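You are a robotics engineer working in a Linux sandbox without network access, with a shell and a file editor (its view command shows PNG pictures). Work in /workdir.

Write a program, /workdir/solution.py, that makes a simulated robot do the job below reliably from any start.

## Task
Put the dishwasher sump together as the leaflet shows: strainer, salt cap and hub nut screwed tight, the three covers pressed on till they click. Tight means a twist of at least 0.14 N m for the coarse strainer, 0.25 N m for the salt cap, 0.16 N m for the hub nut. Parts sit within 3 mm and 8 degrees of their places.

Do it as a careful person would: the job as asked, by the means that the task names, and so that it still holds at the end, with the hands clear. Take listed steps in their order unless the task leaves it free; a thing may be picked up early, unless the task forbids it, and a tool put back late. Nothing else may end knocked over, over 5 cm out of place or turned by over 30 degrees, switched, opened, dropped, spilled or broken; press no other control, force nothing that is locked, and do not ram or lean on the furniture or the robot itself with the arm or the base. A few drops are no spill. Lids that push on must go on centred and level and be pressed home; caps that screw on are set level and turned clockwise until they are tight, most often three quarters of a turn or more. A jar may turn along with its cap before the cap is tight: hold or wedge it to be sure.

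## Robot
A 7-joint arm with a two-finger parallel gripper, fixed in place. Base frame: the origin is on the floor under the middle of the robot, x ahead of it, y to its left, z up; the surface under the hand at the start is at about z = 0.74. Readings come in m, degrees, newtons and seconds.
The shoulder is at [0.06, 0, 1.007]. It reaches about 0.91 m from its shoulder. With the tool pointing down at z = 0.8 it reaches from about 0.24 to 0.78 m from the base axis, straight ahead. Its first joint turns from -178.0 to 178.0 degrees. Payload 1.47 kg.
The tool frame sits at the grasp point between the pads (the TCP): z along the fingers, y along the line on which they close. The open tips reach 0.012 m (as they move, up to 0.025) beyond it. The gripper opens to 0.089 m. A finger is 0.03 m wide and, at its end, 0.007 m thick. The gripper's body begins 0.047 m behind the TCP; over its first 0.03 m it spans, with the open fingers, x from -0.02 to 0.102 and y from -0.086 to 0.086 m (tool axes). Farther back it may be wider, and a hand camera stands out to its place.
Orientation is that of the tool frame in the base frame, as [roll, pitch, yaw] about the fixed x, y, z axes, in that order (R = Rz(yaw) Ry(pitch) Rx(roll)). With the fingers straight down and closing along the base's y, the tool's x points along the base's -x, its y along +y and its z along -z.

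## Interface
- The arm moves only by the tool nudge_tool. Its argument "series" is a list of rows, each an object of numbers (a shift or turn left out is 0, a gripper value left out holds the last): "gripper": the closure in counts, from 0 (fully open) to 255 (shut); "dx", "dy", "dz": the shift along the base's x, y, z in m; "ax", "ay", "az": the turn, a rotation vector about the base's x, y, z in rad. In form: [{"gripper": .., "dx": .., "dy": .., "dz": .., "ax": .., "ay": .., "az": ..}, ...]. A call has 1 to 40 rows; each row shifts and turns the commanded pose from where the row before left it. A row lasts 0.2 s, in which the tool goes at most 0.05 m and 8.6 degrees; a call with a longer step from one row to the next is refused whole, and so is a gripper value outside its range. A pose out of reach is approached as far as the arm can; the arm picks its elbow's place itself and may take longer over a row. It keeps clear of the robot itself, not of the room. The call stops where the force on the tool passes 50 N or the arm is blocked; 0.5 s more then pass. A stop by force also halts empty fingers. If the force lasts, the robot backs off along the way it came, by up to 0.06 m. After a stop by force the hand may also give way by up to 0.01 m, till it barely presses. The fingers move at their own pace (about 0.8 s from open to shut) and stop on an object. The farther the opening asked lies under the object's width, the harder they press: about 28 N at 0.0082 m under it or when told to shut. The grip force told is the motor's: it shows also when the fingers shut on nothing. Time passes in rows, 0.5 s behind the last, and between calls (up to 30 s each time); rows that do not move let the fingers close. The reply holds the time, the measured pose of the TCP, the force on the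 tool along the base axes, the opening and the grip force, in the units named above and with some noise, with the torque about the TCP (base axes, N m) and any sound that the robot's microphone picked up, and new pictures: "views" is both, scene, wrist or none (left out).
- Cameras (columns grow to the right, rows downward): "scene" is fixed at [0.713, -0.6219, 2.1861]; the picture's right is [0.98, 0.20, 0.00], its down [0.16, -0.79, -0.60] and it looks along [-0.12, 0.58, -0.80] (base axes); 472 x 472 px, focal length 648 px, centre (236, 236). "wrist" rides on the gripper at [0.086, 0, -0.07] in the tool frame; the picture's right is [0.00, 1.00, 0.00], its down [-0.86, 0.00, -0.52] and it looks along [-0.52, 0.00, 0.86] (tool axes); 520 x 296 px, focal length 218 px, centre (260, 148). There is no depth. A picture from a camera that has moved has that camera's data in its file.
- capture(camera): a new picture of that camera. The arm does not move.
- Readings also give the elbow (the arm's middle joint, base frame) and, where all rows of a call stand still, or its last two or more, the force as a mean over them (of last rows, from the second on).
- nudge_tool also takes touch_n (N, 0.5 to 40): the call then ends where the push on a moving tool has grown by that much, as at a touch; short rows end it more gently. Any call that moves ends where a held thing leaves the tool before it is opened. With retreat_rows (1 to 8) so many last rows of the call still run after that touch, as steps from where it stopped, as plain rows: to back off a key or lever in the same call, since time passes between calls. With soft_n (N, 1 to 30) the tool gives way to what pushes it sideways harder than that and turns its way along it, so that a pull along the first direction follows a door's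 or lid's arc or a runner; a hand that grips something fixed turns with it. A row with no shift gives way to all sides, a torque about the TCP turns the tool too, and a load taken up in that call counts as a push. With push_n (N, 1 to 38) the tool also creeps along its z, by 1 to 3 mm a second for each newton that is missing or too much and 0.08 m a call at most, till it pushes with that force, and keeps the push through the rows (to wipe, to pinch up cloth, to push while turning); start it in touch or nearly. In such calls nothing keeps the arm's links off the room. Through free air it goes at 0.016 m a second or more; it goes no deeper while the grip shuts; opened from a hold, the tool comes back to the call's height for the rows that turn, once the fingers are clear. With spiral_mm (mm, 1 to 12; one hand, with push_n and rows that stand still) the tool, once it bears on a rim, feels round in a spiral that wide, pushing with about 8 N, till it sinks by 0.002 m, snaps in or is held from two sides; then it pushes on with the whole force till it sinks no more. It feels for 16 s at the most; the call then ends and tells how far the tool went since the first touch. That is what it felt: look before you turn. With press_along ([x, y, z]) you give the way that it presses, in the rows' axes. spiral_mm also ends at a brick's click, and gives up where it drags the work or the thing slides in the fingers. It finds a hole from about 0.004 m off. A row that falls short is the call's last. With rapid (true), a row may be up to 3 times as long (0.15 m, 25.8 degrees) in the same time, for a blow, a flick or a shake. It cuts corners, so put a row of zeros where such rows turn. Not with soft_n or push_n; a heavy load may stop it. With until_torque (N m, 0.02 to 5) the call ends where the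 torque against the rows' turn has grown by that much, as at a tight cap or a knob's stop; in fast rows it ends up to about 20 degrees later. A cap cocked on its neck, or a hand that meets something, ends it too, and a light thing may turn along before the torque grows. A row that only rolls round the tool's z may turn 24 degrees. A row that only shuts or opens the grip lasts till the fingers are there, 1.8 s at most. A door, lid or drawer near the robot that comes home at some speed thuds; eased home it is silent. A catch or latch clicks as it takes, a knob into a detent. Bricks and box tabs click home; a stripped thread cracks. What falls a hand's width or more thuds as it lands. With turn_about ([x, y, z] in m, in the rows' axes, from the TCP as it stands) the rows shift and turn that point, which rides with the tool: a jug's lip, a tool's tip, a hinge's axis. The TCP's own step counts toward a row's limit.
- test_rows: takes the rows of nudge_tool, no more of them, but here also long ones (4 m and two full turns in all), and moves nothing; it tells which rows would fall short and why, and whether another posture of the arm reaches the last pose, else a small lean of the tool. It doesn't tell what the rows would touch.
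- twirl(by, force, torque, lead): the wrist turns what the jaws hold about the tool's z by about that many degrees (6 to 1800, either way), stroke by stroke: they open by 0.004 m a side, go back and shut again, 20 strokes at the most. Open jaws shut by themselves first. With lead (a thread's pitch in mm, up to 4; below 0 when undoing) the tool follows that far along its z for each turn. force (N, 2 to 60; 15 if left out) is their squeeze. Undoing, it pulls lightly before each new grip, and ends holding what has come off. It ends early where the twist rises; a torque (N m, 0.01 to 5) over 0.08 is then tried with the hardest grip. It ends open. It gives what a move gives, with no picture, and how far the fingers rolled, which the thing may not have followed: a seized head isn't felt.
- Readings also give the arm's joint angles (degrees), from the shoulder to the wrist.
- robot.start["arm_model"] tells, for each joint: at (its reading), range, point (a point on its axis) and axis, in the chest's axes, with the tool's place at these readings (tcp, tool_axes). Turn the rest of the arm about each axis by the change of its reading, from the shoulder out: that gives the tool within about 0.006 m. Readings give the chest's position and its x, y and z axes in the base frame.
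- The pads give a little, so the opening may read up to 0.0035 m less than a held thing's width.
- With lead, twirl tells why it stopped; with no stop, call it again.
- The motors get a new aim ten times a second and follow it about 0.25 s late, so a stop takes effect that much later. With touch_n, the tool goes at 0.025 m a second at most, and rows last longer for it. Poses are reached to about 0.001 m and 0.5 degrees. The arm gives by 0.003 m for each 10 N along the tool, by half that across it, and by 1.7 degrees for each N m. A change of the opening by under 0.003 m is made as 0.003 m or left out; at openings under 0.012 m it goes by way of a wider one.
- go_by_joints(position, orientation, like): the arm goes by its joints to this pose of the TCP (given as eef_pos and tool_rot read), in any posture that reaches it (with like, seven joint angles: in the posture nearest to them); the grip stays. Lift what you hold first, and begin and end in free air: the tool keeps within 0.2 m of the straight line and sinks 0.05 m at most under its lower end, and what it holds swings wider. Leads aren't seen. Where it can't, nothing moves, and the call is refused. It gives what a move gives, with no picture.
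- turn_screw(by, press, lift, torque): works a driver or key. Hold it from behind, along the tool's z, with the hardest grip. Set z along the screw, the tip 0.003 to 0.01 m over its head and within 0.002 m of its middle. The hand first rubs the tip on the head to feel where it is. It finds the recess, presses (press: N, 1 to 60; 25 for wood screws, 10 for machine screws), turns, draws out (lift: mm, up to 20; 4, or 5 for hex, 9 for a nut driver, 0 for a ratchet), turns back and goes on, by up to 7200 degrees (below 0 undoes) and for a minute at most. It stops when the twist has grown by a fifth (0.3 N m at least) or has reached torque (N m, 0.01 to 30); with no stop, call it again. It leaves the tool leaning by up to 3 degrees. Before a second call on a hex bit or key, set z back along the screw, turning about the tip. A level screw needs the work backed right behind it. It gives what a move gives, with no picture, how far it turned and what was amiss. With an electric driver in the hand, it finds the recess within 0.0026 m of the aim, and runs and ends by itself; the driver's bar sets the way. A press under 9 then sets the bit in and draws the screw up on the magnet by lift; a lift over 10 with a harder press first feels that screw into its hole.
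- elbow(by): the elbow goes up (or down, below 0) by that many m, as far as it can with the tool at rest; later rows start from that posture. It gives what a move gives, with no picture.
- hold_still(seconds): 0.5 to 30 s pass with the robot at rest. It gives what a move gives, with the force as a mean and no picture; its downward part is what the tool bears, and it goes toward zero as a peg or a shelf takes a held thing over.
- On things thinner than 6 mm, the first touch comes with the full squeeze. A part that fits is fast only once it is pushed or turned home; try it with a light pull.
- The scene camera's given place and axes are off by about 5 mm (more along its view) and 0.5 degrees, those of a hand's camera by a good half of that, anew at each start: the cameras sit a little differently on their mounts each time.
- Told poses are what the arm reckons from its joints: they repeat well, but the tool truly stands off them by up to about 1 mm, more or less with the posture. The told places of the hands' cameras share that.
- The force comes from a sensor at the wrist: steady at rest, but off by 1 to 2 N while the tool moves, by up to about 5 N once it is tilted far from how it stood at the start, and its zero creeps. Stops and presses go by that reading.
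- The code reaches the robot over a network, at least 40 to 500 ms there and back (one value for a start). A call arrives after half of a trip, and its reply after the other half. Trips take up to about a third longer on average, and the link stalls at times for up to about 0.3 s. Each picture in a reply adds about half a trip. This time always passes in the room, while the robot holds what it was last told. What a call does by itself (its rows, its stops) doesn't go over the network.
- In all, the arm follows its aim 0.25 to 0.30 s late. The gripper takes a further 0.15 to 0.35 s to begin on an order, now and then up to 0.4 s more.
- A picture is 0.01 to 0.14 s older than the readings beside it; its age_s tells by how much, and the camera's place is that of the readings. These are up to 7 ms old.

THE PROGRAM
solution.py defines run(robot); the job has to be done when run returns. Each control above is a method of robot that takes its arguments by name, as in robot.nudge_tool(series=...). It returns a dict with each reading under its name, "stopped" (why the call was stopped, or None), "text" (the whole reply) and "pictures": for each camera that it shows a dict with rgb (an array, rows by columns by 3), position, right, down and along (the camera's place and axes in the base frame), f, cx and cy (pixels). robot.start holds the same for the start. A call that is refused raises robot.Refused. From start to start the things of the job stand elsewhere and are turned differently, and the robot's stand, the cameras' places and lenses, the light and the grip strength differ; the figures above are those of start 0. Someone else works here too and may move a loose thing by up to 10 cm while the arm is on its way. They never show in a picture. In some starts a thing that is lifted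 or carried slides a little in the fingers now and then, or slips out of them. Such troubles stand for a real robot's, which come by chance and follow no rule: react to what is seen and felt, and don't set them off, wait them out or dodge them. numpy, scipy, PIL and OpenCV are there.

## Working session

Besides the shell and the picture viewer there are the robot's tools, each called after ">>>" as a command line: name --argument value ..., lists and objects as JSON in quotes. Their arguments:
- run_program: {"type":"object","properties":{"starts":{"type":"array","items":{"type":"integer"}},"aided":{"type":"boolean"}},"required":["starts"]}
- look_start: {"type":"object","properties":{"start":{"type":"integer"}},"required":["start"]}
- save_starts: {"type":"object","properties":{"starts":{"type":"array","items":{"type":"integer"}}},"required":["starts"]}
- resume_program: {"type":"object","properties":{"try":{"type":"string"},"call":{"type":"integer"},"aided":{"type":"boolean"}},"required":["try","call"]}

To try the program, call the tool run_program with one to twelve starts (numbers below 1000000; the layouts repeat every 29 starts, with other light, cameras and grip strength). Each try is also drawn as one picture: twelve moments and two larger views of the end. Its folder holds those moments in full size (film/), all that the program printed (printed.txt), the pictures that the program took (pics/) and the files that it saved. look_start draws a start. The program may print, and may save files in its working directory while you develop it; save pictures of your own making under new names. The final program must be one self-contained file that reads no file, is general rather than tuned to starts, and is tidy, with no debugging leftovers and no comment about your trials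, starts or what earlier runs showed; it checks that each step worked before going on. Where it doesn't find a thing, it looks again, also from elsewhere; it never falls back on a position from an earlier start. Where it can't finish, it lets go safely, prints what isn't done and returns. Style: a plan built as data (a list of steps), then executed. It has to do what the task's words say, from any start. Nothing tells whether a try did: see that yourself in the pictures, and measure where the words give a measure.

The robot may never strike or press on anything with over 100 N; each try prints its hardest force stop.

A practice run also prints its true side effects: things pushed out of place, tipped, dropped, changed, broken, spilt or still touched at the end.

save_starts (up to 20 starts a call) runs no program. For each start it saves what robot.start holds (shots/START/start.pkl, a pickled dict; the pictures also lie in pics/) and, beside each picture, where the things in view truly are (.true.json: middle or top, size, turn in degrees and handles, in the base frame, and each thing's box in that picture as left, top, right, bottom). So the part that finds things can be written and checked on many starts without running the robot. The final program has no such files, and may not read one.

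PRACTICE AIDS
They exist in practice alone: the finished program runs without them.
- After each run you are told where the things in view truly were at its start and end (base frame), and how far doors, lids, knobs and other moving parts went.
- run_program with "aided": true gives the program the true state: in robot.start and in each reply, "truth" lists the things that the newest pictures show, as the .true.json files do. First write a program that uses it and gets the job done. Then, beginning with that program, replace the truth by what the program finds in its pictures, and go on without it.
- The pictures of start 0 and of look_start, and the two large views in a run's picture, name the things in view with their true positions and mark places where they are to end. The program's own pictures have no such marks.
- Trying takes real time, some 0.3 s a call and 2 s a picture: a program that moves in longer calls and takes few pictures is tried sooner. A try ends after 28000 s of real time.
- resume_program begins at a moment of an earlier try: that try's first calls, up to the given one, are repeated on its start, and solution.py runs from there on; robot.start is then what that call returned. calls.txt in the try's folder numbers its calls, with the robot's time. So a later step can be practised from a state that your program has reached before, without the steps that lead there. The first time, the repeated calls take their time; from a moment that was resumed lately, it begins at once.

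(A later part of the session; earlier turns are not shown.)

```bash
cd /workdir && wc -l src/*.py && cat src/a_head.py src/b_shapes.py
```

```text
  118 src/a_head.py
  215 src/b_shapes.py
   64 src/c_parts.py
  206 src/d_vision.py
  167 src/e_arm.py
   58 src/f_bench.py
  134 src/g_world.py
  135 src/h_grips.py
   56 src/i_pilot.py
  119 src/j_scout.py
  301 src/k_job.py
 1573 total
"""Assembles the dishwasher sump in the order of its leaflet.

The hand camera is calibrated on the sump, and each part is found by fitting its outline to the
pictures. It is then gripped, measured in the hand, set in by touch, fastened and checked.
Lengths are in m and angles in degrees; tables of shapes are in mm.
"""
from dataclasses import dataclass, field
from functools import cache

import cv2
import numpy as np
from scipy import ndimage
from scipy.spatial import ConvexHull
from scipy.spatial.transform import Rotation

MM = 0.001
TABLE = 0.74
X, Y, Z = np.eye(3)


class Setback(Exception):
    """A step did not work out, and may be tried again."""


class Stuck(Exception):
    """The job cannot be finished."""


# ------------------------------------------------------------------ geometry

def unit(v):
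    return v / np.maximum(np.linalg.norm(v, axis=-1, keepdims=True), 1e-12)


def spin(vector):
    """The rotation matrix of a rotation vector in rad."""
    return cv2.Rodrigues(np.asarray(vector, float))[0]


def turn(axis, degrees):
    return spin(np.radians(degrees) * np.asarray(axis, float))


def rotation_vector(matrix):
    return Rotation.from_matrix(matrix).as_rotvec()


def angle_between(a, b):
    return float(np.degrees(np.arccos(np.clip(unit(a) @ unit(b), -1, 1))))


def swing(a, b):
    """The shortest rotation that takes direction a to direction b."""
    axis = np.cross(a, b)
    if np.linalg.norm(axis) < 1e-9:
        axis = np.cross(a, X if abs(a[0]) < 0.9 else Y)
    return turn(unit(axis), angle_between(a, b))


def heading(v):
    return float(np.degrees(np.arctan2(v[1], v[0])))


def wrap(degrees):
    return (degrees + 180) % 360 - 180


def grid(*axes):
    return np.stack(np.meshgrid(*axes, indexing="ij"), -1).reshape(-1, len(axes))


def span(half, step):
    return step * np.arange(-round(half / step), round(half / step) + 1)


def flat_grid(half, step):
    return grid(span(half, step), span(half, step), [0.0])


@dataclass
class Pose:
    """A frame: its origin and its axes as columns."""
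    p: np.ndarray
    R: np.ndarray = field(default_factory=lambda: np.eye(3))

    def __matmul__(self, other):
        return Pose(self.out(other.p), self.R @ other.R)

    def out(self, points):
        return np.asarray(points) @ self.R.T + self.p

    def into(self, points):
        return (np.asarray(points) - self.p) @ self.R

    def inverse(self):
        return Pose(-self.p @ self.R, self.R.T)

    def shifted(self, shift):
        return Pose(self.p + shift, self.R)

    @property
    def axis(self):
        return self.R[:, 2]

    @property
    def tilt(self):
        return angle_between(self.axis, Z)


def twist_between(a, b):
    """The angle by which two poses differ."""
    return float(np.degrees(np.linalg.norm(rotation_vector(a.R @ b.R.T))))


def tool_axes(yaw, lean=0.0):
    """Fingers down with the camera towards yaw; lean swings the fingertips that way."""
    return turn(Z, yaw) @ turn(Y, -lean) @ np.diag([1.0, -1.0, -1.0])


# ------------------------------------------------------------------ shapes
# A shape gives, in its own frame, its distance to points and the edges that an eye sees of it:
# rows of point, tangent, weight and polarity (1: brighter inside a ring, -1: outside, 0: unknown).

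def edge_rows(points, tangents, weight=1.0, polarity=0.0):
    n = len(points)
    return np.column_stack([points, np.broadcast_to(tangents, (n, 3)), np.full(n, weight), np.full(n, polarity)])


def ring_edges(radius, z, weight=1.0, polarity=0.0, centre=(0, 0), pitch=2.5 * MM):
    a = np.linspace(0, 2 * np.pi, max(12, int(2 * np.pi * radius / pitch)), endpoint=False)
    c, s, zero = np.cos(a), np.sin(a), np.zeros_like(a)
    points = np.column_stack([centre[0] + radius * c, centre[1] + radius * s, zero + z])
    return edge_rows(points, np.column_stack([-s, c, zero]), weight, polarity)


def line_edges(a, b, weight=1.0, polarity=0.0, pitch=2.5 * MM):
    a, b = np.asarray(a, float), np.asarray(b, float)
    n = max(1, int(np.linalg.norm(b - a) / pitch))
    return edge_rows(a + (np.arange(n)[:, None] + 0.5) / n * (b - a), unit(b - a), weight, polarity)


def outline_edges(corners, weight=1.0, polarity=0.0, pitch=2.5 * MM):
    return np.vstack([line_edges(a, b, weight, polarity, pitch) for a, b in zip(corners, np.roll(corners, -1, 0))])


def rectangle(half_x, half_y, z):
    return np.array([[-half_x, -half_y, z], [half_x, -half_y, z], [half_x, half_y, z], [-half_x, half_y, z]])


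def box_distance(points, low, high):
    d = np.maximum(np.asarray(low) - points, points - np.asarray(high))
    return np.linalg.norm(np.maximum(d, 0), axis=-1) + np.minimum(d.max(-1), 0)


class Lathe:
    """A body of revolution about z. Its profile runs from the foot, round the outside, to the top."""
    CELL, PAD = 0.25 * MM, 40 * MM
    least_tilt = 9

    def __init__(self, profile, rings=(), skin_from=0, vanes=None):
        self.profile = np.array(profile, float) * MM
        self.radius, self.height = self.profile.max(0)
        self.middle, self.foot = Z * self.height / 2, self.profile[self.profile[:, 1] == 0, 0].max()
        self.hub, self.thin, self.extent = self, bool(self.height < 6 * MM), np.hypot(self.radius, self.height / 2)
        rims = np.vstack([self.profile, np.reshape(vanes or (), (-1, 2)) * MM])
        self.hull = np.vstack([ring_edges(r, z, pitch=4 * MM)[:, :3] for r, z in rims if r > 0.4 * self.radius or not z])
        self.rings = np.vstack([ring_edges(r * MM, z * MM, *more) for r, z, *more in rings] or [np.zeros((0, 8))])
        size = np.array([self.height + 2 * self.PAD, 2 * (self.radius + self.PAD)]) / self.CELL
        solid = np.zeros(size.astype(int), np.uint8)
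        for side in (1, -1):
            corners = (self.profile * [side, 1] + [self.radius + self.PAD, self.PAD]) / self.CELL
            cv2.fillPoly(solid, [corners.round().astype(np.int32)], 1)
        self.field = (cv2.distanceTransform(1 - solid, cv2.DIST_L2, 5) - cv2.distanceTransform(solid, cv2.DIST_L2, 5)) * self.CELL
        inside = np.random.default_rng(0).uniform([-self.radius, -self.radius, skin_from * MM], [self.radius, self.radius, self.height], (1500, 3))
        self.skin = inside[Lathe.distance(self, inside) < -1.2 * MM][:20]

    def distance(self, points):
        r, z = np.hypot(points[..., 0], points[..., 1]), points[..., 2]
        row = np.clip((z + self.PAD) / self.CELL + 0.5, 0, self.field.shape[0] - 1).astype(int)
        column = np.minimum((r + self.radius + self.PAD) / self.CELL + 0.5, self.field.shape[1] - 1).astype(int)
        return np.maximum(self.field[row, column], np.maximum(r - self.radius, np.abs(z - self.height / 2) - self.height / 2))

    def limbs(self, eye):
        """The lines along which the flanks turn away from the eye."""
        lines = [np.zeros((0, 8))]
        for (r0, z0), (r1, z1) in zip(self.profile, self.profile[1:]):
            if z1 - z0 < 5 * MM:
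                continue
            cosine = (r0 + (r1 - r0) / (z1 - z0) * (eye[2] - z0)) / max(np.hypot(eye[0], eye[1]), 1e-9)
            if abs(cosine) < 1:
                for side in (1, -1):
                    a = np.arctan2(eye[1], eye[0]) + side * np.arccos(cosine)
                    out = np.array([np.cos(a), np.sin(a), 0])
                    lines.append(line_edges(r0 * out + z0 * Z, r1 * out + z1 * Z))
        return np.vstack(lines)

    def in_sight(self, points, eye):
        steps = np.array([1.5, 3, 5, 7.5, 10, 13, 16, 20, 24, 28, 33, 38, 44, 50])[:, None, None] * MM
        return self.distance(points + steps * unit(eye - points)).min(0) > -0.55 * MM

    def edges(self, eye):
        rows = np.vstack([self.rings, self.limbs(eye)])
        return rows[self.in_sight(rows[:, :3], eye)]

    def topples(self):
        """The tilts, other than upright, at which it can lie."""
        outline = np.vstack([self.profile, self.profile * [-1, 1]])
        outline = outline[ConvexHull(outline).vertices]
        sides = np.roll(outline, -1, 0) - outline
        most = 180 if len(self.profile) > 4 else 90
        return [tilt for side in sides if np.linalg.norm(side) > 12 * MM and 45 < (tilt := heading(side) % 360) <= most]


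class Ball(Lathe):
    least_tilt = 180

    def __init__(self, radius):
        super().__init__([(radius * np.sin(a), radius * (1 - np.cos(a))) for a in np.linspace(0, np.pi, 13)])

    def edges(self, eye):
        away = np.linalg.norm(eye - self.middle)
        rows = ring_edges(self.radius * np.sqrt(1 - (self.radius / away) ** 2), self.radius ** 2 / away, pitch=1.5 * MM)
        R = swing(Z, unit(eye - self.middle))
        return np.column_stack([rows[:, :3] @ R.T + self.middle, rows[:, 3:6] @ R.T, rows[:, 6:]])


class Winged(Lathe):
    """A hub with two tapered wings along x; a wing is (root x, half width, tip x, half width, bottom, top)."""
    least_tilt = 2.5

    def __init__(self, profile, rings, wing):
        super().__init__(profile, rings)
        self.wing = x0, w0, x1, w1, bottom, top = np.array(wing, float) * MM
        lines = [line_edges([i * x0, j * w0, top], [i * x1, j * w1, top], pitch=5 * MM) for i in (1, -1) for j in (1, -1)]
        for i in (1, -1):
            tip = ring_edges(w1, top, centre=(i * x1, 0))
            lines.append(tip[i * tip[:, 0] > x1])
        self.outline, self.hub, self.extent = np.vstack(lines), Lathe(profile, rings), x1 + w1
        self.hull = np.vstack([self.hull, self.outline[:, :3], self.outline[:, :3] - Z * (top - bottom)])
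        self.skin = grid(np.linspace(x0, x1, 5), [-5 * MM, 5 * MM], [top])
        self.skin = np.vstack([self.skin, self.skin * [-1, 1, 1]])

    def distance(self, points):
        x0, w0, x1, w1, bottom, top = self.wing
        x = np.abs(points[..., 0])
        flat = np.hypot(x - np.clip(x, x0, x1), points[..., 1]) - np.interp(x, [x0, x1], [w0, w1])
        wing = np.maximum(flat, np.maximum(bottom - points[..., 2], points[..., 2] - top))
        return np.minimum(super().distance(points), np.maximum(wing, 0.6 * x0 - x))

    def edges(self, eye):
        return np.vstack([super().edges(eye), self.outline])


class Oval:
    """A soft ring, squeezed along y to this width."""

    def __init__(self, ring, width):
        self.ring, self.scale = ring, np.array([1, width / (2 * ring.radius), 1])
        self.middle, self.hull, self.skin = ring.middle, ring.hull * self.scale, ring.skin * self.scale

    def edges(self, eye):
        rows = self.ring.edges(eye / self.scale)
        return np.column_stack([rows[:, :3] * self.scale, unit(rows[:, 3:6] * self.scale), rows[:, 6:]])


class Board:
    """A parts board with its knobs, each (x, y, radius, height): a nest for the ball, or pegs for the rings."""
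    HALF, THICK = (0.12, 0.14), 0.012
    NEST, PEGS = [(-80, -95, 12, 5)], [(-75.4, -95, 26, 9), (7.7, -95, 16, 9), (7.7, 0, 13, 9)]

    def __init__(self, knobs=()):
        self.knobs = np.reshape(knobs, (-1, 4)) * MM

    def distance(self, points):
        d = box_distance(points, [-self.HALF[0], -self.HALF[1], -0.02], [*self.HALF, self.THICK])
        for x, y, radius, height in self.knobs:
            d = np.minimum(d, np.maximum(np.hypot(points[..., 0] - x, points[..., 1] - y) - radius, points[..., 2] - self.THICK - height))
        return d

    def edges(self, eye):
        return outline_edges(rectangle(*self.HALF, self.THICK), pitch=10 * MM)


class Leaflet:
    """A card that leans back on its stand; the origin is in the middle of its lower edge."""
    HALF, DEPTH, HEIGHT, LEAN = 0.21, 0.193, 0.265, 28.0

    def distance(self, points):
        face = turn(X, -self.LEAN) @ -Y
        return np.maximum(box_distance(points, [-self.HALF, 0, 0], [self.HALF, self.DEPTH, self.HEIGHT]), points @ face)

    def edges(self, eye):
        top = np.array([0, np.tan(np.radians(self.LEAN)), 1]) * self.HEIGHT
        corners = np.array([-self.HALF * X, self.HALF * X, self.HALF * X + top, -self.HALF * X + top])
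        return outline_edges(corners, polarity=1, pitch=10 * MM)


class Sump:
    """The plate with its collars and its tower; the origin is on the table under its middle."""
    HALF, PLATE = (0.15, 0.105), 0.038
    SEATS = {"filter": (-100, -50), "pump": (0, -58), "salt": (100, -50), "valve": (-100, 60), "float": (100, 60), "tower": (0, 35)}
    COLLARS = {"filter": (28.5, 26, 13), "pump": (23.8, 21.5, 6), "salt": (21.5, 18.7, 15.2), "valve": (13.2, 10.7, 8), "float": (21.9, 19.7, 6)}
    PINS = {"pump": 21, "float": 30}
    TOWER = [(0, 0), (20, 0), (15, 63.5), (8, 63.5), (8, 88), (6, 94), (5, 104), (0, 104)]

    def __init__(self):
        self.caps = {}
        self.posts = [(name, Lathe([(i, 0), (o, 0), (o, h), (i, h)])) for name, (o, i, h) in self.COLLARS.items()]
        self.posts += [(name, Lathe([(0, 0), (3, 0), (3, h), (0, h)])) for name, h in self.PINS.items()]
        self.posts.append(("tower", Lathe(self.TOWER)))

    def seat(self, name):
        return np.array([*self.SEATS[name], 0]) * MM + Z * self.PLATE

    def distance(self, points):
        d = box_distance(points, [-self.HALF[0], -self.HALF[1], 0], [*self.HALF, self.PLATE])
        near = d < 0.15
        close = points[near]
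        d[near] = np.min([d[near]] + [post.distance(close - self.seat(name)) for name, post in self.posts], 0)
        return d

    def edges(self, eye):
        """The rims of the open collars, and the caps that are fast on the others."""
        rows = []
        for name, (outer, inner, height) in self.COLLARS.items():
            if name in self.caps:
                shape, foot = self.caps[name]
                rows.append(shape.edges(eye - foot) + [*foot, 0, 0, 0, 0, 0])
            else:
                x, y, z = self.seat(name) + Z * height * MM
                rows += [ring_edges(outer * MM, z, 1, 1, (x, y), 4 * MM), ring_edges(inner * MM, z, 1, -1, (x, y), 4 * MM)]
        return np.vstack(rows)
```

```bash
cd /workdir && cat src/c_parts.py src/e_arm.py
```

```text
# ------------------------------------------------------------------ the parts

@dataclass(frozen=True)
class Paint:
    """A range of colours: from a pale to a rich tint, each as (warm, green), and of brightness against the sump's."""
    pale: tuple
    rich: tuple
    spread: float
    darkest: float = 0.15
    brightest: float = 9.0

    def likeness(self, colour):
        along, tint = np.float32(self.rich) - np.float32(self.pale), colour[..., 1:] - np.float32(self.pale)
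        off = tint - np.clip(tint @ along / (along @ along), 0, 1)[..., None] * along
        bright = np.minimum(colour[..., 0] / self.darkest, self.brightest / colour[..., 0])
        return np.exp(-(off[..., 0] ** 2 + off[..., 1] ** 2) / self.spread ** 2) * np.clip(4 * bright - 3, 0, 1)


@dataclass(eq=False)
class Part:
    """Its bands are where the fingers may take it, as (radius, from z, to z); a soft one squashes to a width of its own."""
    name: str
    shape: Lathe
    paint: Paint
    bands: list
    squashed: float = 0

    def __post_init__(self):
        self.in_hand = Oval(self.shape, self.squashed * MM) if self.squashed else self.shape


def tube(outer, inner, height):
    rings = [(outer - 0.2, height), (outer, 0.5, 0.6), (inner, height - 0.2), (inner, 0.6, 0.4)]
    return Lathe([(inner, 0), (outer, 0), (outer, height), (inner, height)], rings)


def cap(outer, height, foot=0.6, **more):
    return Lathe([(0, 0), (outer, 0), (outer, height), (0, height)], [(outer - 0.4, height - 0.1), (outer - 0.3, 0.6, foot)], **more)


WOOD = Paint((0.42, 0), (0.7, 0), 0.05, 0.5)
IMPELLER = Part("pump impeller",
                Lathe([(4.4, 0), (20, 0), (20, 2.7), (8.4, 2.7), (8.4, 24), (4.4, 24)],
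                      [(20, 0.5, 0.5), (19.9, 2.7, 0.6), (8.4, 24, 2), (4.4, 23.5, 3)], vanes=(19.5, 13)),
                Paint((0.04, 0), (0.28, 0), 0.04, 0.55), [(8.4, 13, 24)])
FLOAT = Part("flood float", tube(18, 4.3, 22), Paint((0.95, -0.02), (1.9, -0.04), 0.12), [(18, 0, 22)])
BALL = Part("valve ball", Ball(10), Paint((0.75, 0.17), (1.8, 0.41), 0.09), [(10, 9, 11)])
PUMP_COVER = Part("pump cover", cap(28.5, 31), Paint((0, 0), (0.4, 0), 0.07, 0.05, 0.8), [(28.5, 0, 31)])
DOME = Part("float dome", cap(26.7, 40, 0.25, skin_from=36), Paint((0, 0.033), (0.19, -0.001), 0.018, 0.8), [(26.5, 8, 40)])
VALVE_CAP = Part("valve cap", cap(18, 28), Paint((0.55, -0.3), (1.4, -0.78), 0.14), [(18, 0, 28)])
SEAL = Part("salt cap seal", tube(28, 22.3, 4), Paint((0, 0), (0.7, 0), 0.08, 0.05, 0.7), [(28, 0, 4)], squashed=25.2)
MESH = Part("mesh filter", tube(25, 21.3, 38), Paint((0, 0), (0.27, 0), 0.05, 0.25, 1.5), [(25, 8, 38)])
SALT_CAP = Part("salt cap", cap(28, 22), Paint((-0.02, 0.18), (-0.04, 0.6), 0.11), [(28, 0, 22)])
STRAINER = Part("coarse strainer",
                Lathe([(0, 0), (20.5, 0), (20.5, 38), (25, 38), (25, 42), (16.7, 42), (16.7, 56), (0, 56)],
                      [(20.4, 0.3), (16, 0), (24.9, 38, 0.6), (24.8, 41.7), (16.4, 55.8), (16.7, 42, 0.3)]),
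                Paint((-0.22, 0.19), (-0.9, 0.72), 0.14, 0.05), [(16.7, 42, 56), (20.5, 0, 38)])
BEARING = Part("bearing ring", tube(19, 9, 5), Paint((0, 0), (0.2, 0), 0.04, 1.6), [(19, 0, 5)])
SPRAY_ARM = Part("spray arm", Winged([(9, 0), (22, 0), (22, 18), (9, 18)], [(21.9, 17.8, 0.6), (9, 17.9, 2)], (22, 16.3, 118, 10, 6, 15.5)),
                 Paint((-0.04, 0), (0.035, 0), 0.025, 0.9), [(22, 0, 18)])
WASHER = Part("thrust washer", tube(15, 8.4, 3), Paint((0.7, 0.11), (2.1, 0.4), 0.07), [(15, 0, 3)])
NUT = Part("hub nut", cap(18, 20), Paint((-0.3, 0.04), (-1.0, 0.12), 0.11), [(18, 0, 20)])
#DEV PARTS = [IMPELLER, FLOAT, BALL, PUMP_COVER, DOME, VALVE_CAP, SEAL, MESH, SALT_CAP, STRAINER, BEARING, SPRAY_ARM, WASHER, NUT]

# ------------------------------------------------------------------ the arm

class Chain:
    """The arm's joints, from the model that the robot gives of itself."""

    def __init__(self, start):
        model = start["arm_model"]
        chest = Pose(np.array(start["chest position"], float), np.array(start["chest axes"], float).T)
        self.rest, self.points, self.axes = np.array(model["at"]), chest.out(model["point"]), unit(np.array(model["axis"]) @ chest.R.T)
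        self.tool = told_pose(start)
        self.limits = np.array(model["range"], float).T + np.outer([1, -1], [5, 5, 25, 5, 25, 8, 25])
        self.shoulder, elbow, wrist = self.points[[1, 3, 5]]
        self.stretch = np.linalg.norm(elbow - self.shoulder) + np.linalg.norm(wrist - elbow)
        behind = self.tool.into(wrist)
        self.wrist_back, self.wrist_side = -behind[2], np.hypot(behind[0], behind[1])

    def bearing(self, point):
        return heading(point - self.shoulder)

    def outward(self, points):
        return unit((points - self.shoulder) * [1, 1, 0])

    def radius(self, points):
        return np.linalg.norm((points - self.shoulder)[..., :2], axis=-1)

    def slack(self, p, z):
        """How much farther the arm could stretch with the TCP at p and the fingers along z; below 0 is out of reach."""
        out = self.outward(p - self.wrist_back * z)
        wrist = p - self.wrist_back * z - self.wrist_side * unit(out - (out * z).sum(-1, keepdims=True) * z)
        return np.minimum(self.stretch - 0.006 - np.linalg.norm(wrist - self.shoulder, axis=-1), self.radius(wrist) - 0.14)

    def within_reach(self, pose):
        """The pose, drawn in or pushed out till the arm reaches it with ease."""
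        out, shifts = self.outward(pose.p), span(0.3, 0.005)
        fine = self.slack(pose.p + shifts[:, None] * out, pose.axis) > 0.004
        fine &= self.radius(pose.p) + shifts > 0.25
        return pose.shifted(out * shifts[np.argmin(np.abs(shifts) + ~fine)])

    def forward(self, angles):
        """The tool's pose, and each joint's place and axis."""
        moved, points, axes = Pose(np.zeros(3)), [], []
        for point, axis, change in zip(self.points, self.axes, angles - self.rest):
            points.append(moved.out(point))
            axes.append(moved.R @ axis)
            R = turn(axis, change)
            moved = moved @ Pose(point - R @ point, R)
        return moved @ self.tool, np.array(points), np.array(axes)

    def roll(self, p, R):
        """The last joint's angle in the plain posture, roughly."""
        x, z = R[..., 0], R[..., 2]
        level, out = x + x[..., 2:] / np.maximum(1 - z[..., 2:], 1e-6) * (z - Z), self.outward(p - self.wrist_back * z)
        return wrap(np.degrees(np.arctan2(out[..., 1], out[..., 0]) - np.arctan2(level[..., 1], level[..., 0])))

    def solve(self, pose, angles=None, plain=True):
        """Joint angles for the pose, or None: in the plain posture with the elbow up, or else next to the given ones."""
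        if angles is None:
            angles = np.array([self.bearing(pose.p - self.wrist_back * pose.axis), 15, 0, 100, 0, 70, self.roll(pose.p, pose.R)])
        for k in range(60):
            tool, points, axes = self.forward(angles)
            error = np.concatenate([pose.p - tool.p, 0.2 * rotation_vector(pose.R @ tool.R.T)])
            if k >= 25 * plain and np.linalg.norm(error) < 0.3 * MM:
                return angles
            J = np.vstack([np.cross(axes, tool.p - points).T, 0.2 * axes.T])
            pull = -np.radians(angles) * [0, 0, 0.3, 0, 0.06, 0, 0.02] * (plain and k < 20)
            step = pull + J.T @ np.linalg.solve(J @ J.T + 5e-5 * np.eye(6), error - J @ pull)
            angles = np.clip(angles + np.degrees(step) / max(1, np.abs(step).max() / 0.3), *self.limits)
        return None

    def spheres(self, angles):
        """Balls (x, y, z, radius) that hold the forearm and the wrist."""
        _, points, _ = self.forward(angles)
        centres = [points[3] + (points[5] - points[3]) * t for t in (0.5, 0.7, 0.85, 1)] + [(points[5] + points[6]) / 2]
        return np.column_stack([centres, np.full(5, 0.055)])


def told_pose(reply):
    return Pose(np.array(reply["eef_pos"], float), Rotation.from_euler("xyz", reply["tool_rot"], degrees=True).as_matrix())


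def straight(start, end, step):
    turned = rotation_vector(end.R @ start.R.T)
    n = int(max(1, np.ceil(np.linalg.norm(end.p - start.p) / step), np.ceil(np.degrees(np.linalg.norm(turned)) / 7.5)))
    return [Pose(start.p + (end.p - start.p) * k / n, spin(turned * k / n) @ start.R) for k in range(1, n + 1)]


class Arm:
    """The robot's controls, in terms of poses of the tool."""
    FULL = 0.0888
    EYE = np.array([0.087, 0, -0.071])
    GAZE = unit(np.array([-0.517, 0, 0.856]))

    def __init__(self, robot):
        self.robot, self.chain, self.optics = robot, Chain(robot.start), Optics()
        self.sounds = []
        self.note(robot.start)
        self.aim, self.asked = self.pose, self.opening

    def note(self, reply):
        self.reply, self.pose, self.joints = reply, told_pose(reply), np.array(reply["joint angles"], float)
        self.force = np.array(reply.get("mean force", reply["contact_force"]), float)
        self.opening, self.grip, self.stopped = reply["gripper_width"], reply["grasp_force"], reply["stopped"]
        self.sounds += [reply["heard"]] if reply.get("heard") else []

    @property
    def holds_something(self):
        return self.asked == 0 and self.opening > 5 * MM

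    def view(self, camera="wrist"):
        """The picture that came with the last reply, or else a new one."""
        if camera not in self.reply.get("pictures", {}):
            self.send([{}], self.aim, views=camera)
        picture = self.reply["pictures"][camera]
        return View(picture, self.optics, self.pose, self.opening) if camera == "wrist" else View(picture, Optics())

    def send(self, rows, goal, **options):
        """Runs the rows, and tells whether they led to the goal."""
        self.note(self.robot.nudge_tool(series=rows, **options))
        give = 4 * MM + 0.4 * MM * np.linalg.norm(self.force)
        there = np.linalg.norm(self.pose.p - goal.p) < give and twist_between(self.pose, goal) < 3 and not self.stopped
        self.aim = goal if there and "push_n" not in options else self.pose
        return there

    def follow(self, poses, opening=None, step=0.045, look=False, **options):
        """Goes through the poses in straight lines, and tells whether it got to the last one."""
        path = [self.aim]
        for pose in poses:
            path += straight(path[-1], pose, step)
        rows = [dict(zip(("dx", "dy", "dz", "ax", "ay", "az"), map(float, [*(b.p - a.p), *rotation_vector(b.R @ a.R.T)])))
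                for a, b in zip(path, path[1:])]
        if opening is not None and opening != self.asked:
            rows[0]["gripper"] = self.counts(opening)
        while len(rows) > 38:
            if not self.send(rows[:38], path[38], **options):
                return False
            rows, path = rows[38:], path[38:]
        return self.send(rows + [{}, {}], path[-1], **options, **({"views": "wrist"} if look else {}))

    def swing(self, pose, angles):
        """Goes to the pose by the joints, and tells whether it got there."""
        orientation = Rotation.from_matrix(pose.R).as_euler("xyz", degrees=True).tolist()
        try:
            self.note(self.robot.go_by_joints(position=pose.p.tolist(), orientation=orientation, like=angles.tolist()))
        except self.robot.Refused:
            return False
        self.aim = self.pose if self.stopped else pose
        return not self.stopped

    def counts(self, opening):
        self.asked = opening
        return int(np.clip(round((0.0893 - opening) / 0.00035), 0, 255))

    def fingers(self, opening, look=False):
        self.send([{"gripper": self.counts(opening)}, {}, {}], self.aim, **({"views": "wrist"} if look else {}))

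    def shift(self, way, **options):
        return self.follow([self.aim.shifted(way)], **options)

    def twirl(self, **options):
        self.note(self.robot.twirl(**options))
        self.aim, self.asked = self.pose, self.opening

    def gazing(self, point, distance, yaw, lean=0.0, raised=0.0):
        """A pose from which the hand camera sees the point at this distance, raised degrees above the picture's middle."""
        R = tool_axes(yaw, lean)
        return self.chain.within_reach(Pose(point - R @ (self.EYE + distance * turn(Y, raised) @ self.GAZE), R))
```

```bash
cd /workdir && cat src/h_grips.py src/i_pilot.py
```

```text
# ------------------------------------------------------------------ choosing grips

def hand_balls(opening):
    """Balls (x, y, z, radius) that outline the hand, in the tool frame."""
    tip, half = tip_reach(opening) / MM, opening / 2 / MM
    finger = [(x, half + y, tip + z, 0) for z, thick in ((0, 7), (-6, 8.5), (-14, 10.5), (-28, 12), (-44, 14))
              for y in (0, thick) for x in (-15, -7.5, 0, 7.5, 15)]
    side = np.array(finger + [(0, half + 11, tip - 56, 17), (0, 0.7 * half + 35, -68, 20), (0, 28, -67, 20), (0, 22, -100, 34)])
    middle = [(0, 0, -67, 20), (0, 0, -135, 48), (0, 0, -175, 45), (0, 0, -215, 45), (92, 0, -82, 24), (60, 0, -108, 20), (-45, 0, -105, 27)]
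    return np.vstack([side, side * [1, -1, 1, 1], middle]) * MM


def placed(balls, p, R):
    """The balls in each of the frames with origins p and axes R."""
    centres = balls[:, :3] @ np.swapaxes(R, -1, -2) + p[..., None, :]
    return np.concatenate([centres, np.broadcast_to(balls[:, 3:], centres.shape[:-1] + (1,))], -1)


@dataclass
class Hold:
    """A way to hold a part: its pose in the tool frame, its width there, and how poor a way it is."""
    pose: Pose
    width: float
    cost: float = 0.0

    @property
    def pitch(self):
        return angle_between(self.pose.axis, -Z)


@dataclass
class Reach:
    """Where the tool is, and how far open, to take a part or let it go."""
    tool: Pose
    opening: float
    cost: float


@cache
def holds_of(part):
    """The ways to hold the part with the fingers closing across its axis, the best first."""
    found = []
    for band in part.bands:
        radius, low, high = np.multiply(band, MM)
        tip, line = tip_reach(2 * radius), np.linspace(low, high, 25)[:, None] * Z
        body = hand_balls(2 * radius)
        body = body[body[:, 3] > 0]
        for pitch, depth, aside in grid(span(180, 7.5)[1:], [-4, -1, 1, 2.5, 4, 6, 8, 11, 14], span(12, 4)):
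            R = turn(Y, pitch) @ tool_axes(0)
            pose = Pose(np.array([aside * MM, 0, tip - depth * MM]) - R[:, 2] * (low + high) / 2, R)
            x, _, z = pose.out(line).T
            pressed = np.clip((tip - z) / (4 * MM), 0, 1) * (z > tip - 30 * MM) * np.clip((14 * MM - abs(x)) / (3 * MM), 0, 1)
            share = min(1.0, pressed.mean() * (high - low) / min(high - low, 18 * MM))
            hx, hy, hz = pose.out(part.shape.hub.hull).T
            in_the_way = ((abs(hy) > radius + 0.4 * MM) & (abs(hx) < 16 * MM) & (hz < tip + 1.2 * MM)).any()
            too_deep = part.squashed and pose.into([[15 * MM, 0, tip], [-15 * MM, 0, tip]])[:, 2].min() < 0.8 * MM
            if share > 0.3 and not in_the_way and not too_deep and (part.shape.distance(pose.into(body[:, :3])) - body[:, 3]).min() > 5 * MM:
                off_centre = pressed @ x / pressed.sum() / (9 * MM)
                found.append(Hold(pose, 2 * radius, min(abs(pitch), 60) ** 2 / 1200 + abs(pitch) / 60 + 4 * (1 - share) ** 2 + off_centre ** 2))
    return sorted(found, key=lambda hold: hold.cost)


class Planner:
    """Finds holds with which the arm reaches a part both where it lies and where it is to go."""

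    def __init__(self, chain, bench):
        self.chain, self.bench = chain, bench
        self.failed = []

    @staticmethod
    def as_it_lies(part, pose):
        """The part's pose turned about its own axis in all ways that the fingers can take, as (cost, pose).
        Fingers that close askew on the spray arm's hub turn it a little."""
        if part.shape.hub is part.shape:
            return [(0.0, pose @ Pose(np.zeros(3), turn(Z, yaw))) for yaw in span(180, 7.5)[1:]]
        return [(abs(skew) / 20 + max(0, abs(skew) - 10) / 4, pose @ Pose(np.zeros(3), turn(Z, yaw + skew))) for yaw in (0, 180) for skew in span(45, 5)]

    def reach(self, part, hold, rests, lying=None, limit=np.inf):
        """The best Reach for the hold on the part in one of the rests, which are (cost, pose); or None."""
        if not rests:
            return None
        back = hold.pose.inverse()
        cost, R = np.array([cost for cost, _ in rests]), np.array([pose.R for _, pose in rests])
        p, R = np.array([pose.p for _, pose in rests]) + R @ back.p, R @ back.R
        slack, roll = self.chain.slack(p, R[..., 2]), abs(self.chain.roll(p, R))
        cost = cost + (roll / 130) ** 2 + np.clip(1 - slack / 0.015, 0, 1) + np.clip(R[:, 2, 2] + 0.7, 0, 1) * 6
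        for tool in self.failed:
            cost += 3 * (np.linalg.norm(p - tool.p, axis=1) < 0.015) * (R[..., 1] @ tool.R[:, 1]) ** 8
        keep = (slack > 0) & (roll < 145) & (R[:, 2, 2] < -0.35) & (cost < limit)
        if not keep.any():
            return None
        p, R, cost = p[keep], R[keep], cost[keep]
        winged = lying is not None and part.shape.hub is not part.shape
        found = []
        for spare, extra in ((0.044, 0.0), (0.014, 0.1)) if winged else ((0.014, 0.0), (0.007, 0.7)):
            opening = min(hold.width + spare, Arm.FULL)
            shut, wide = hand_balls(hold.width), hand_balls(opening)
            balls = placed(np.vstack([shut, wide] + [wide - [0, 0, back, 0] for back in (0.015, 0.04)]), p, R)
            surfaces = (self.bench.to_surfaces(balls[..., :3]) - np.where(balls[..., 3] > 0, balls[..., 3] + 4 * MM, 0)).min(1)
            things = (self.bench.to_things(balls[..., :3], part) - balls[..., 3]).min(1)
            if winged:
                things = np.minimum(things, (part.shape.distance(lying.into(balls[:, len(shut):, :3])) - balls[:, len(shut):, 3]).min(1) + 3 * MM)
            total = cost + extra + 2 * np.clip(1 - surfaces / (4 * MM), 0, 1) ** 2 + 3 * np.clip(1 - things / (12 * MM), 0, 1) ** 2
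            found += [Reach(Pose(p[k], R[k]), opening, total[k]) for k in np.flatnonzero((surfaces > 0.5 * MM) & (things > MM) & (total < limit))]
        for reach in sorted(found, key=lambda reach: reach.cost)[:4]:
            angles = self.chain.solve(reach.tool)
            if angles is not None and self.bench.room(self.chain.spheres(angles), part) > 0.01:
                return reach
        return None

    def transfer(self, part, rests, limit=np.inf, pitch=180):
        """The best way to take the part from where it is to one of the rests, as (Hold, Reach), or None."""
        best, pose = None, self.bench.poses[part]
        lies = self.as_it_lies(part, pose)
        for hold in holds_of(part):
            take = hold.cost < limit and hold.pitch <= pitch and self.reach(part, hold, lies, pose, limit - hold.cost)
            give = take and self.reach(part, hold, rests, None, limit - hold.cost - take.cost)
            if give:
                best, limit = (hold, take), hold.cost + take.cost + give.cost - 0.1
        return best

    def spare_rests(self, part, upright):
        """Rests on a board within easy reach: standing, or lying with the top towards the robot."""
        spots, room = self.bench.free_spots(part)
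        order = np.argsort(np.abs(self.chain.radius(spots) - 0.48) / 0.1 - np.minimum(room, 0.05) / 0.02)
        shape, rests = part.shape, []
        for spot in spots[order[:9:4]]:
            if upright:
                turns = [turn(Z, yaw) for yaw in range(0, 360, 15)]
            else:
                turns = [turn(Z, self.chain.bearing(spot) + 180 + yaw) @ turn(Y, tilt) @ turn(Z, roll)
                         for tilt in shape.topples()[:1] for yaw in span(45, 22.5) for roll in (0, 180)]
            rests += [(0.0, self.bench.settled(shape, Pose(spot - R @ shape.middle, R)).shifted(Z * MM)) for R in turns]
        return rests


# ------------------------------------------------------------------ getting about

class Pilot:
    """Takes the hand, and the part that it holds, clear over the things on the bench."""
    OVER_ALL = TABLE + 0.095

    def __init__(self, arm, bench):
        self.arm, self.chain, self.bench = arm, arm.chain, bench
        self.part = self.hold = None

    @property
    def load(self):
        """Where the held part is."""
        return self.arm.pose @ self.hold.pose

    def outline(self, opening):
        balls = hand_balls(opening)
        if self.part:
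            hull = self.hold.pose.out(self.part.shape.hull[::3])
            balls = np.vstack([balls, np.column_stack([hull, 0 * hull[:, 0]])])
        return balls

    def is_clear(self, start, end, outline):
        """Whether the arm stays well over everything as its joints go from start to end."""
        for angles in np.linspace(start, end, 3 + int(np.abs(end - start).max() / 4)):
            tool = self.chain.forward(angles)[0]
            balls = np.vstack([placed(outline, tool.p, tool.R), self.chain.spheres(angles)])
            if (balls[:, 2] - balls[:, 3]).min() < self.OVER_ALL or self.bench.room(balls, self.part) < 0.025:
                return False
        return True

    def raised(self, pose, height):
        """The pose at no less than this height; the higher, the farther in from the leaflet."""
        if pose.p[2] >= height:
            return pose
        inward = max(0.0, self.chain.radius(pose.p) - np.interp(height, [0.92, 1.04], [0.9, 0.55]))
        return self.chain.within_reach(pose.shifted(Z * (height - pose.p[2]) - inward * self.chain.outward(pose.p)))

    def travel(self, goal, opening=None):
        """Goes up no higher than it must, across by the joints, and down to the goal."""
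        arm, angles = self.arm, self.chain.solve(goal)
        if angles is None:
            raise Setback("that is out of reach")
        outline = self.outline(arm.opening)
        for height in np.arange(0.85, 1.15, 0.015):
            start, end = self.raised(arm.aim, height), self.raised(goal, height)
            ends = self.chain.solve(start, arm.joints, plain=False), self.chain.solve(end, angles)
            if ends[0] is not None and ends[1] is not None and self.is_clear(*ends, outline):
                #DEV trace('travel', goal.p * 1000, 'at', height)
                there = (start is arm.aim or arm.follow([start])) and arm.swing(end, ends[1]) and arm.follow([goal], opening, look=True)
                if not there:
                    raise Setback(f"the arm stopped on its way ({arm.stopped})")
                return
        raise Setback("there is no free way")
```

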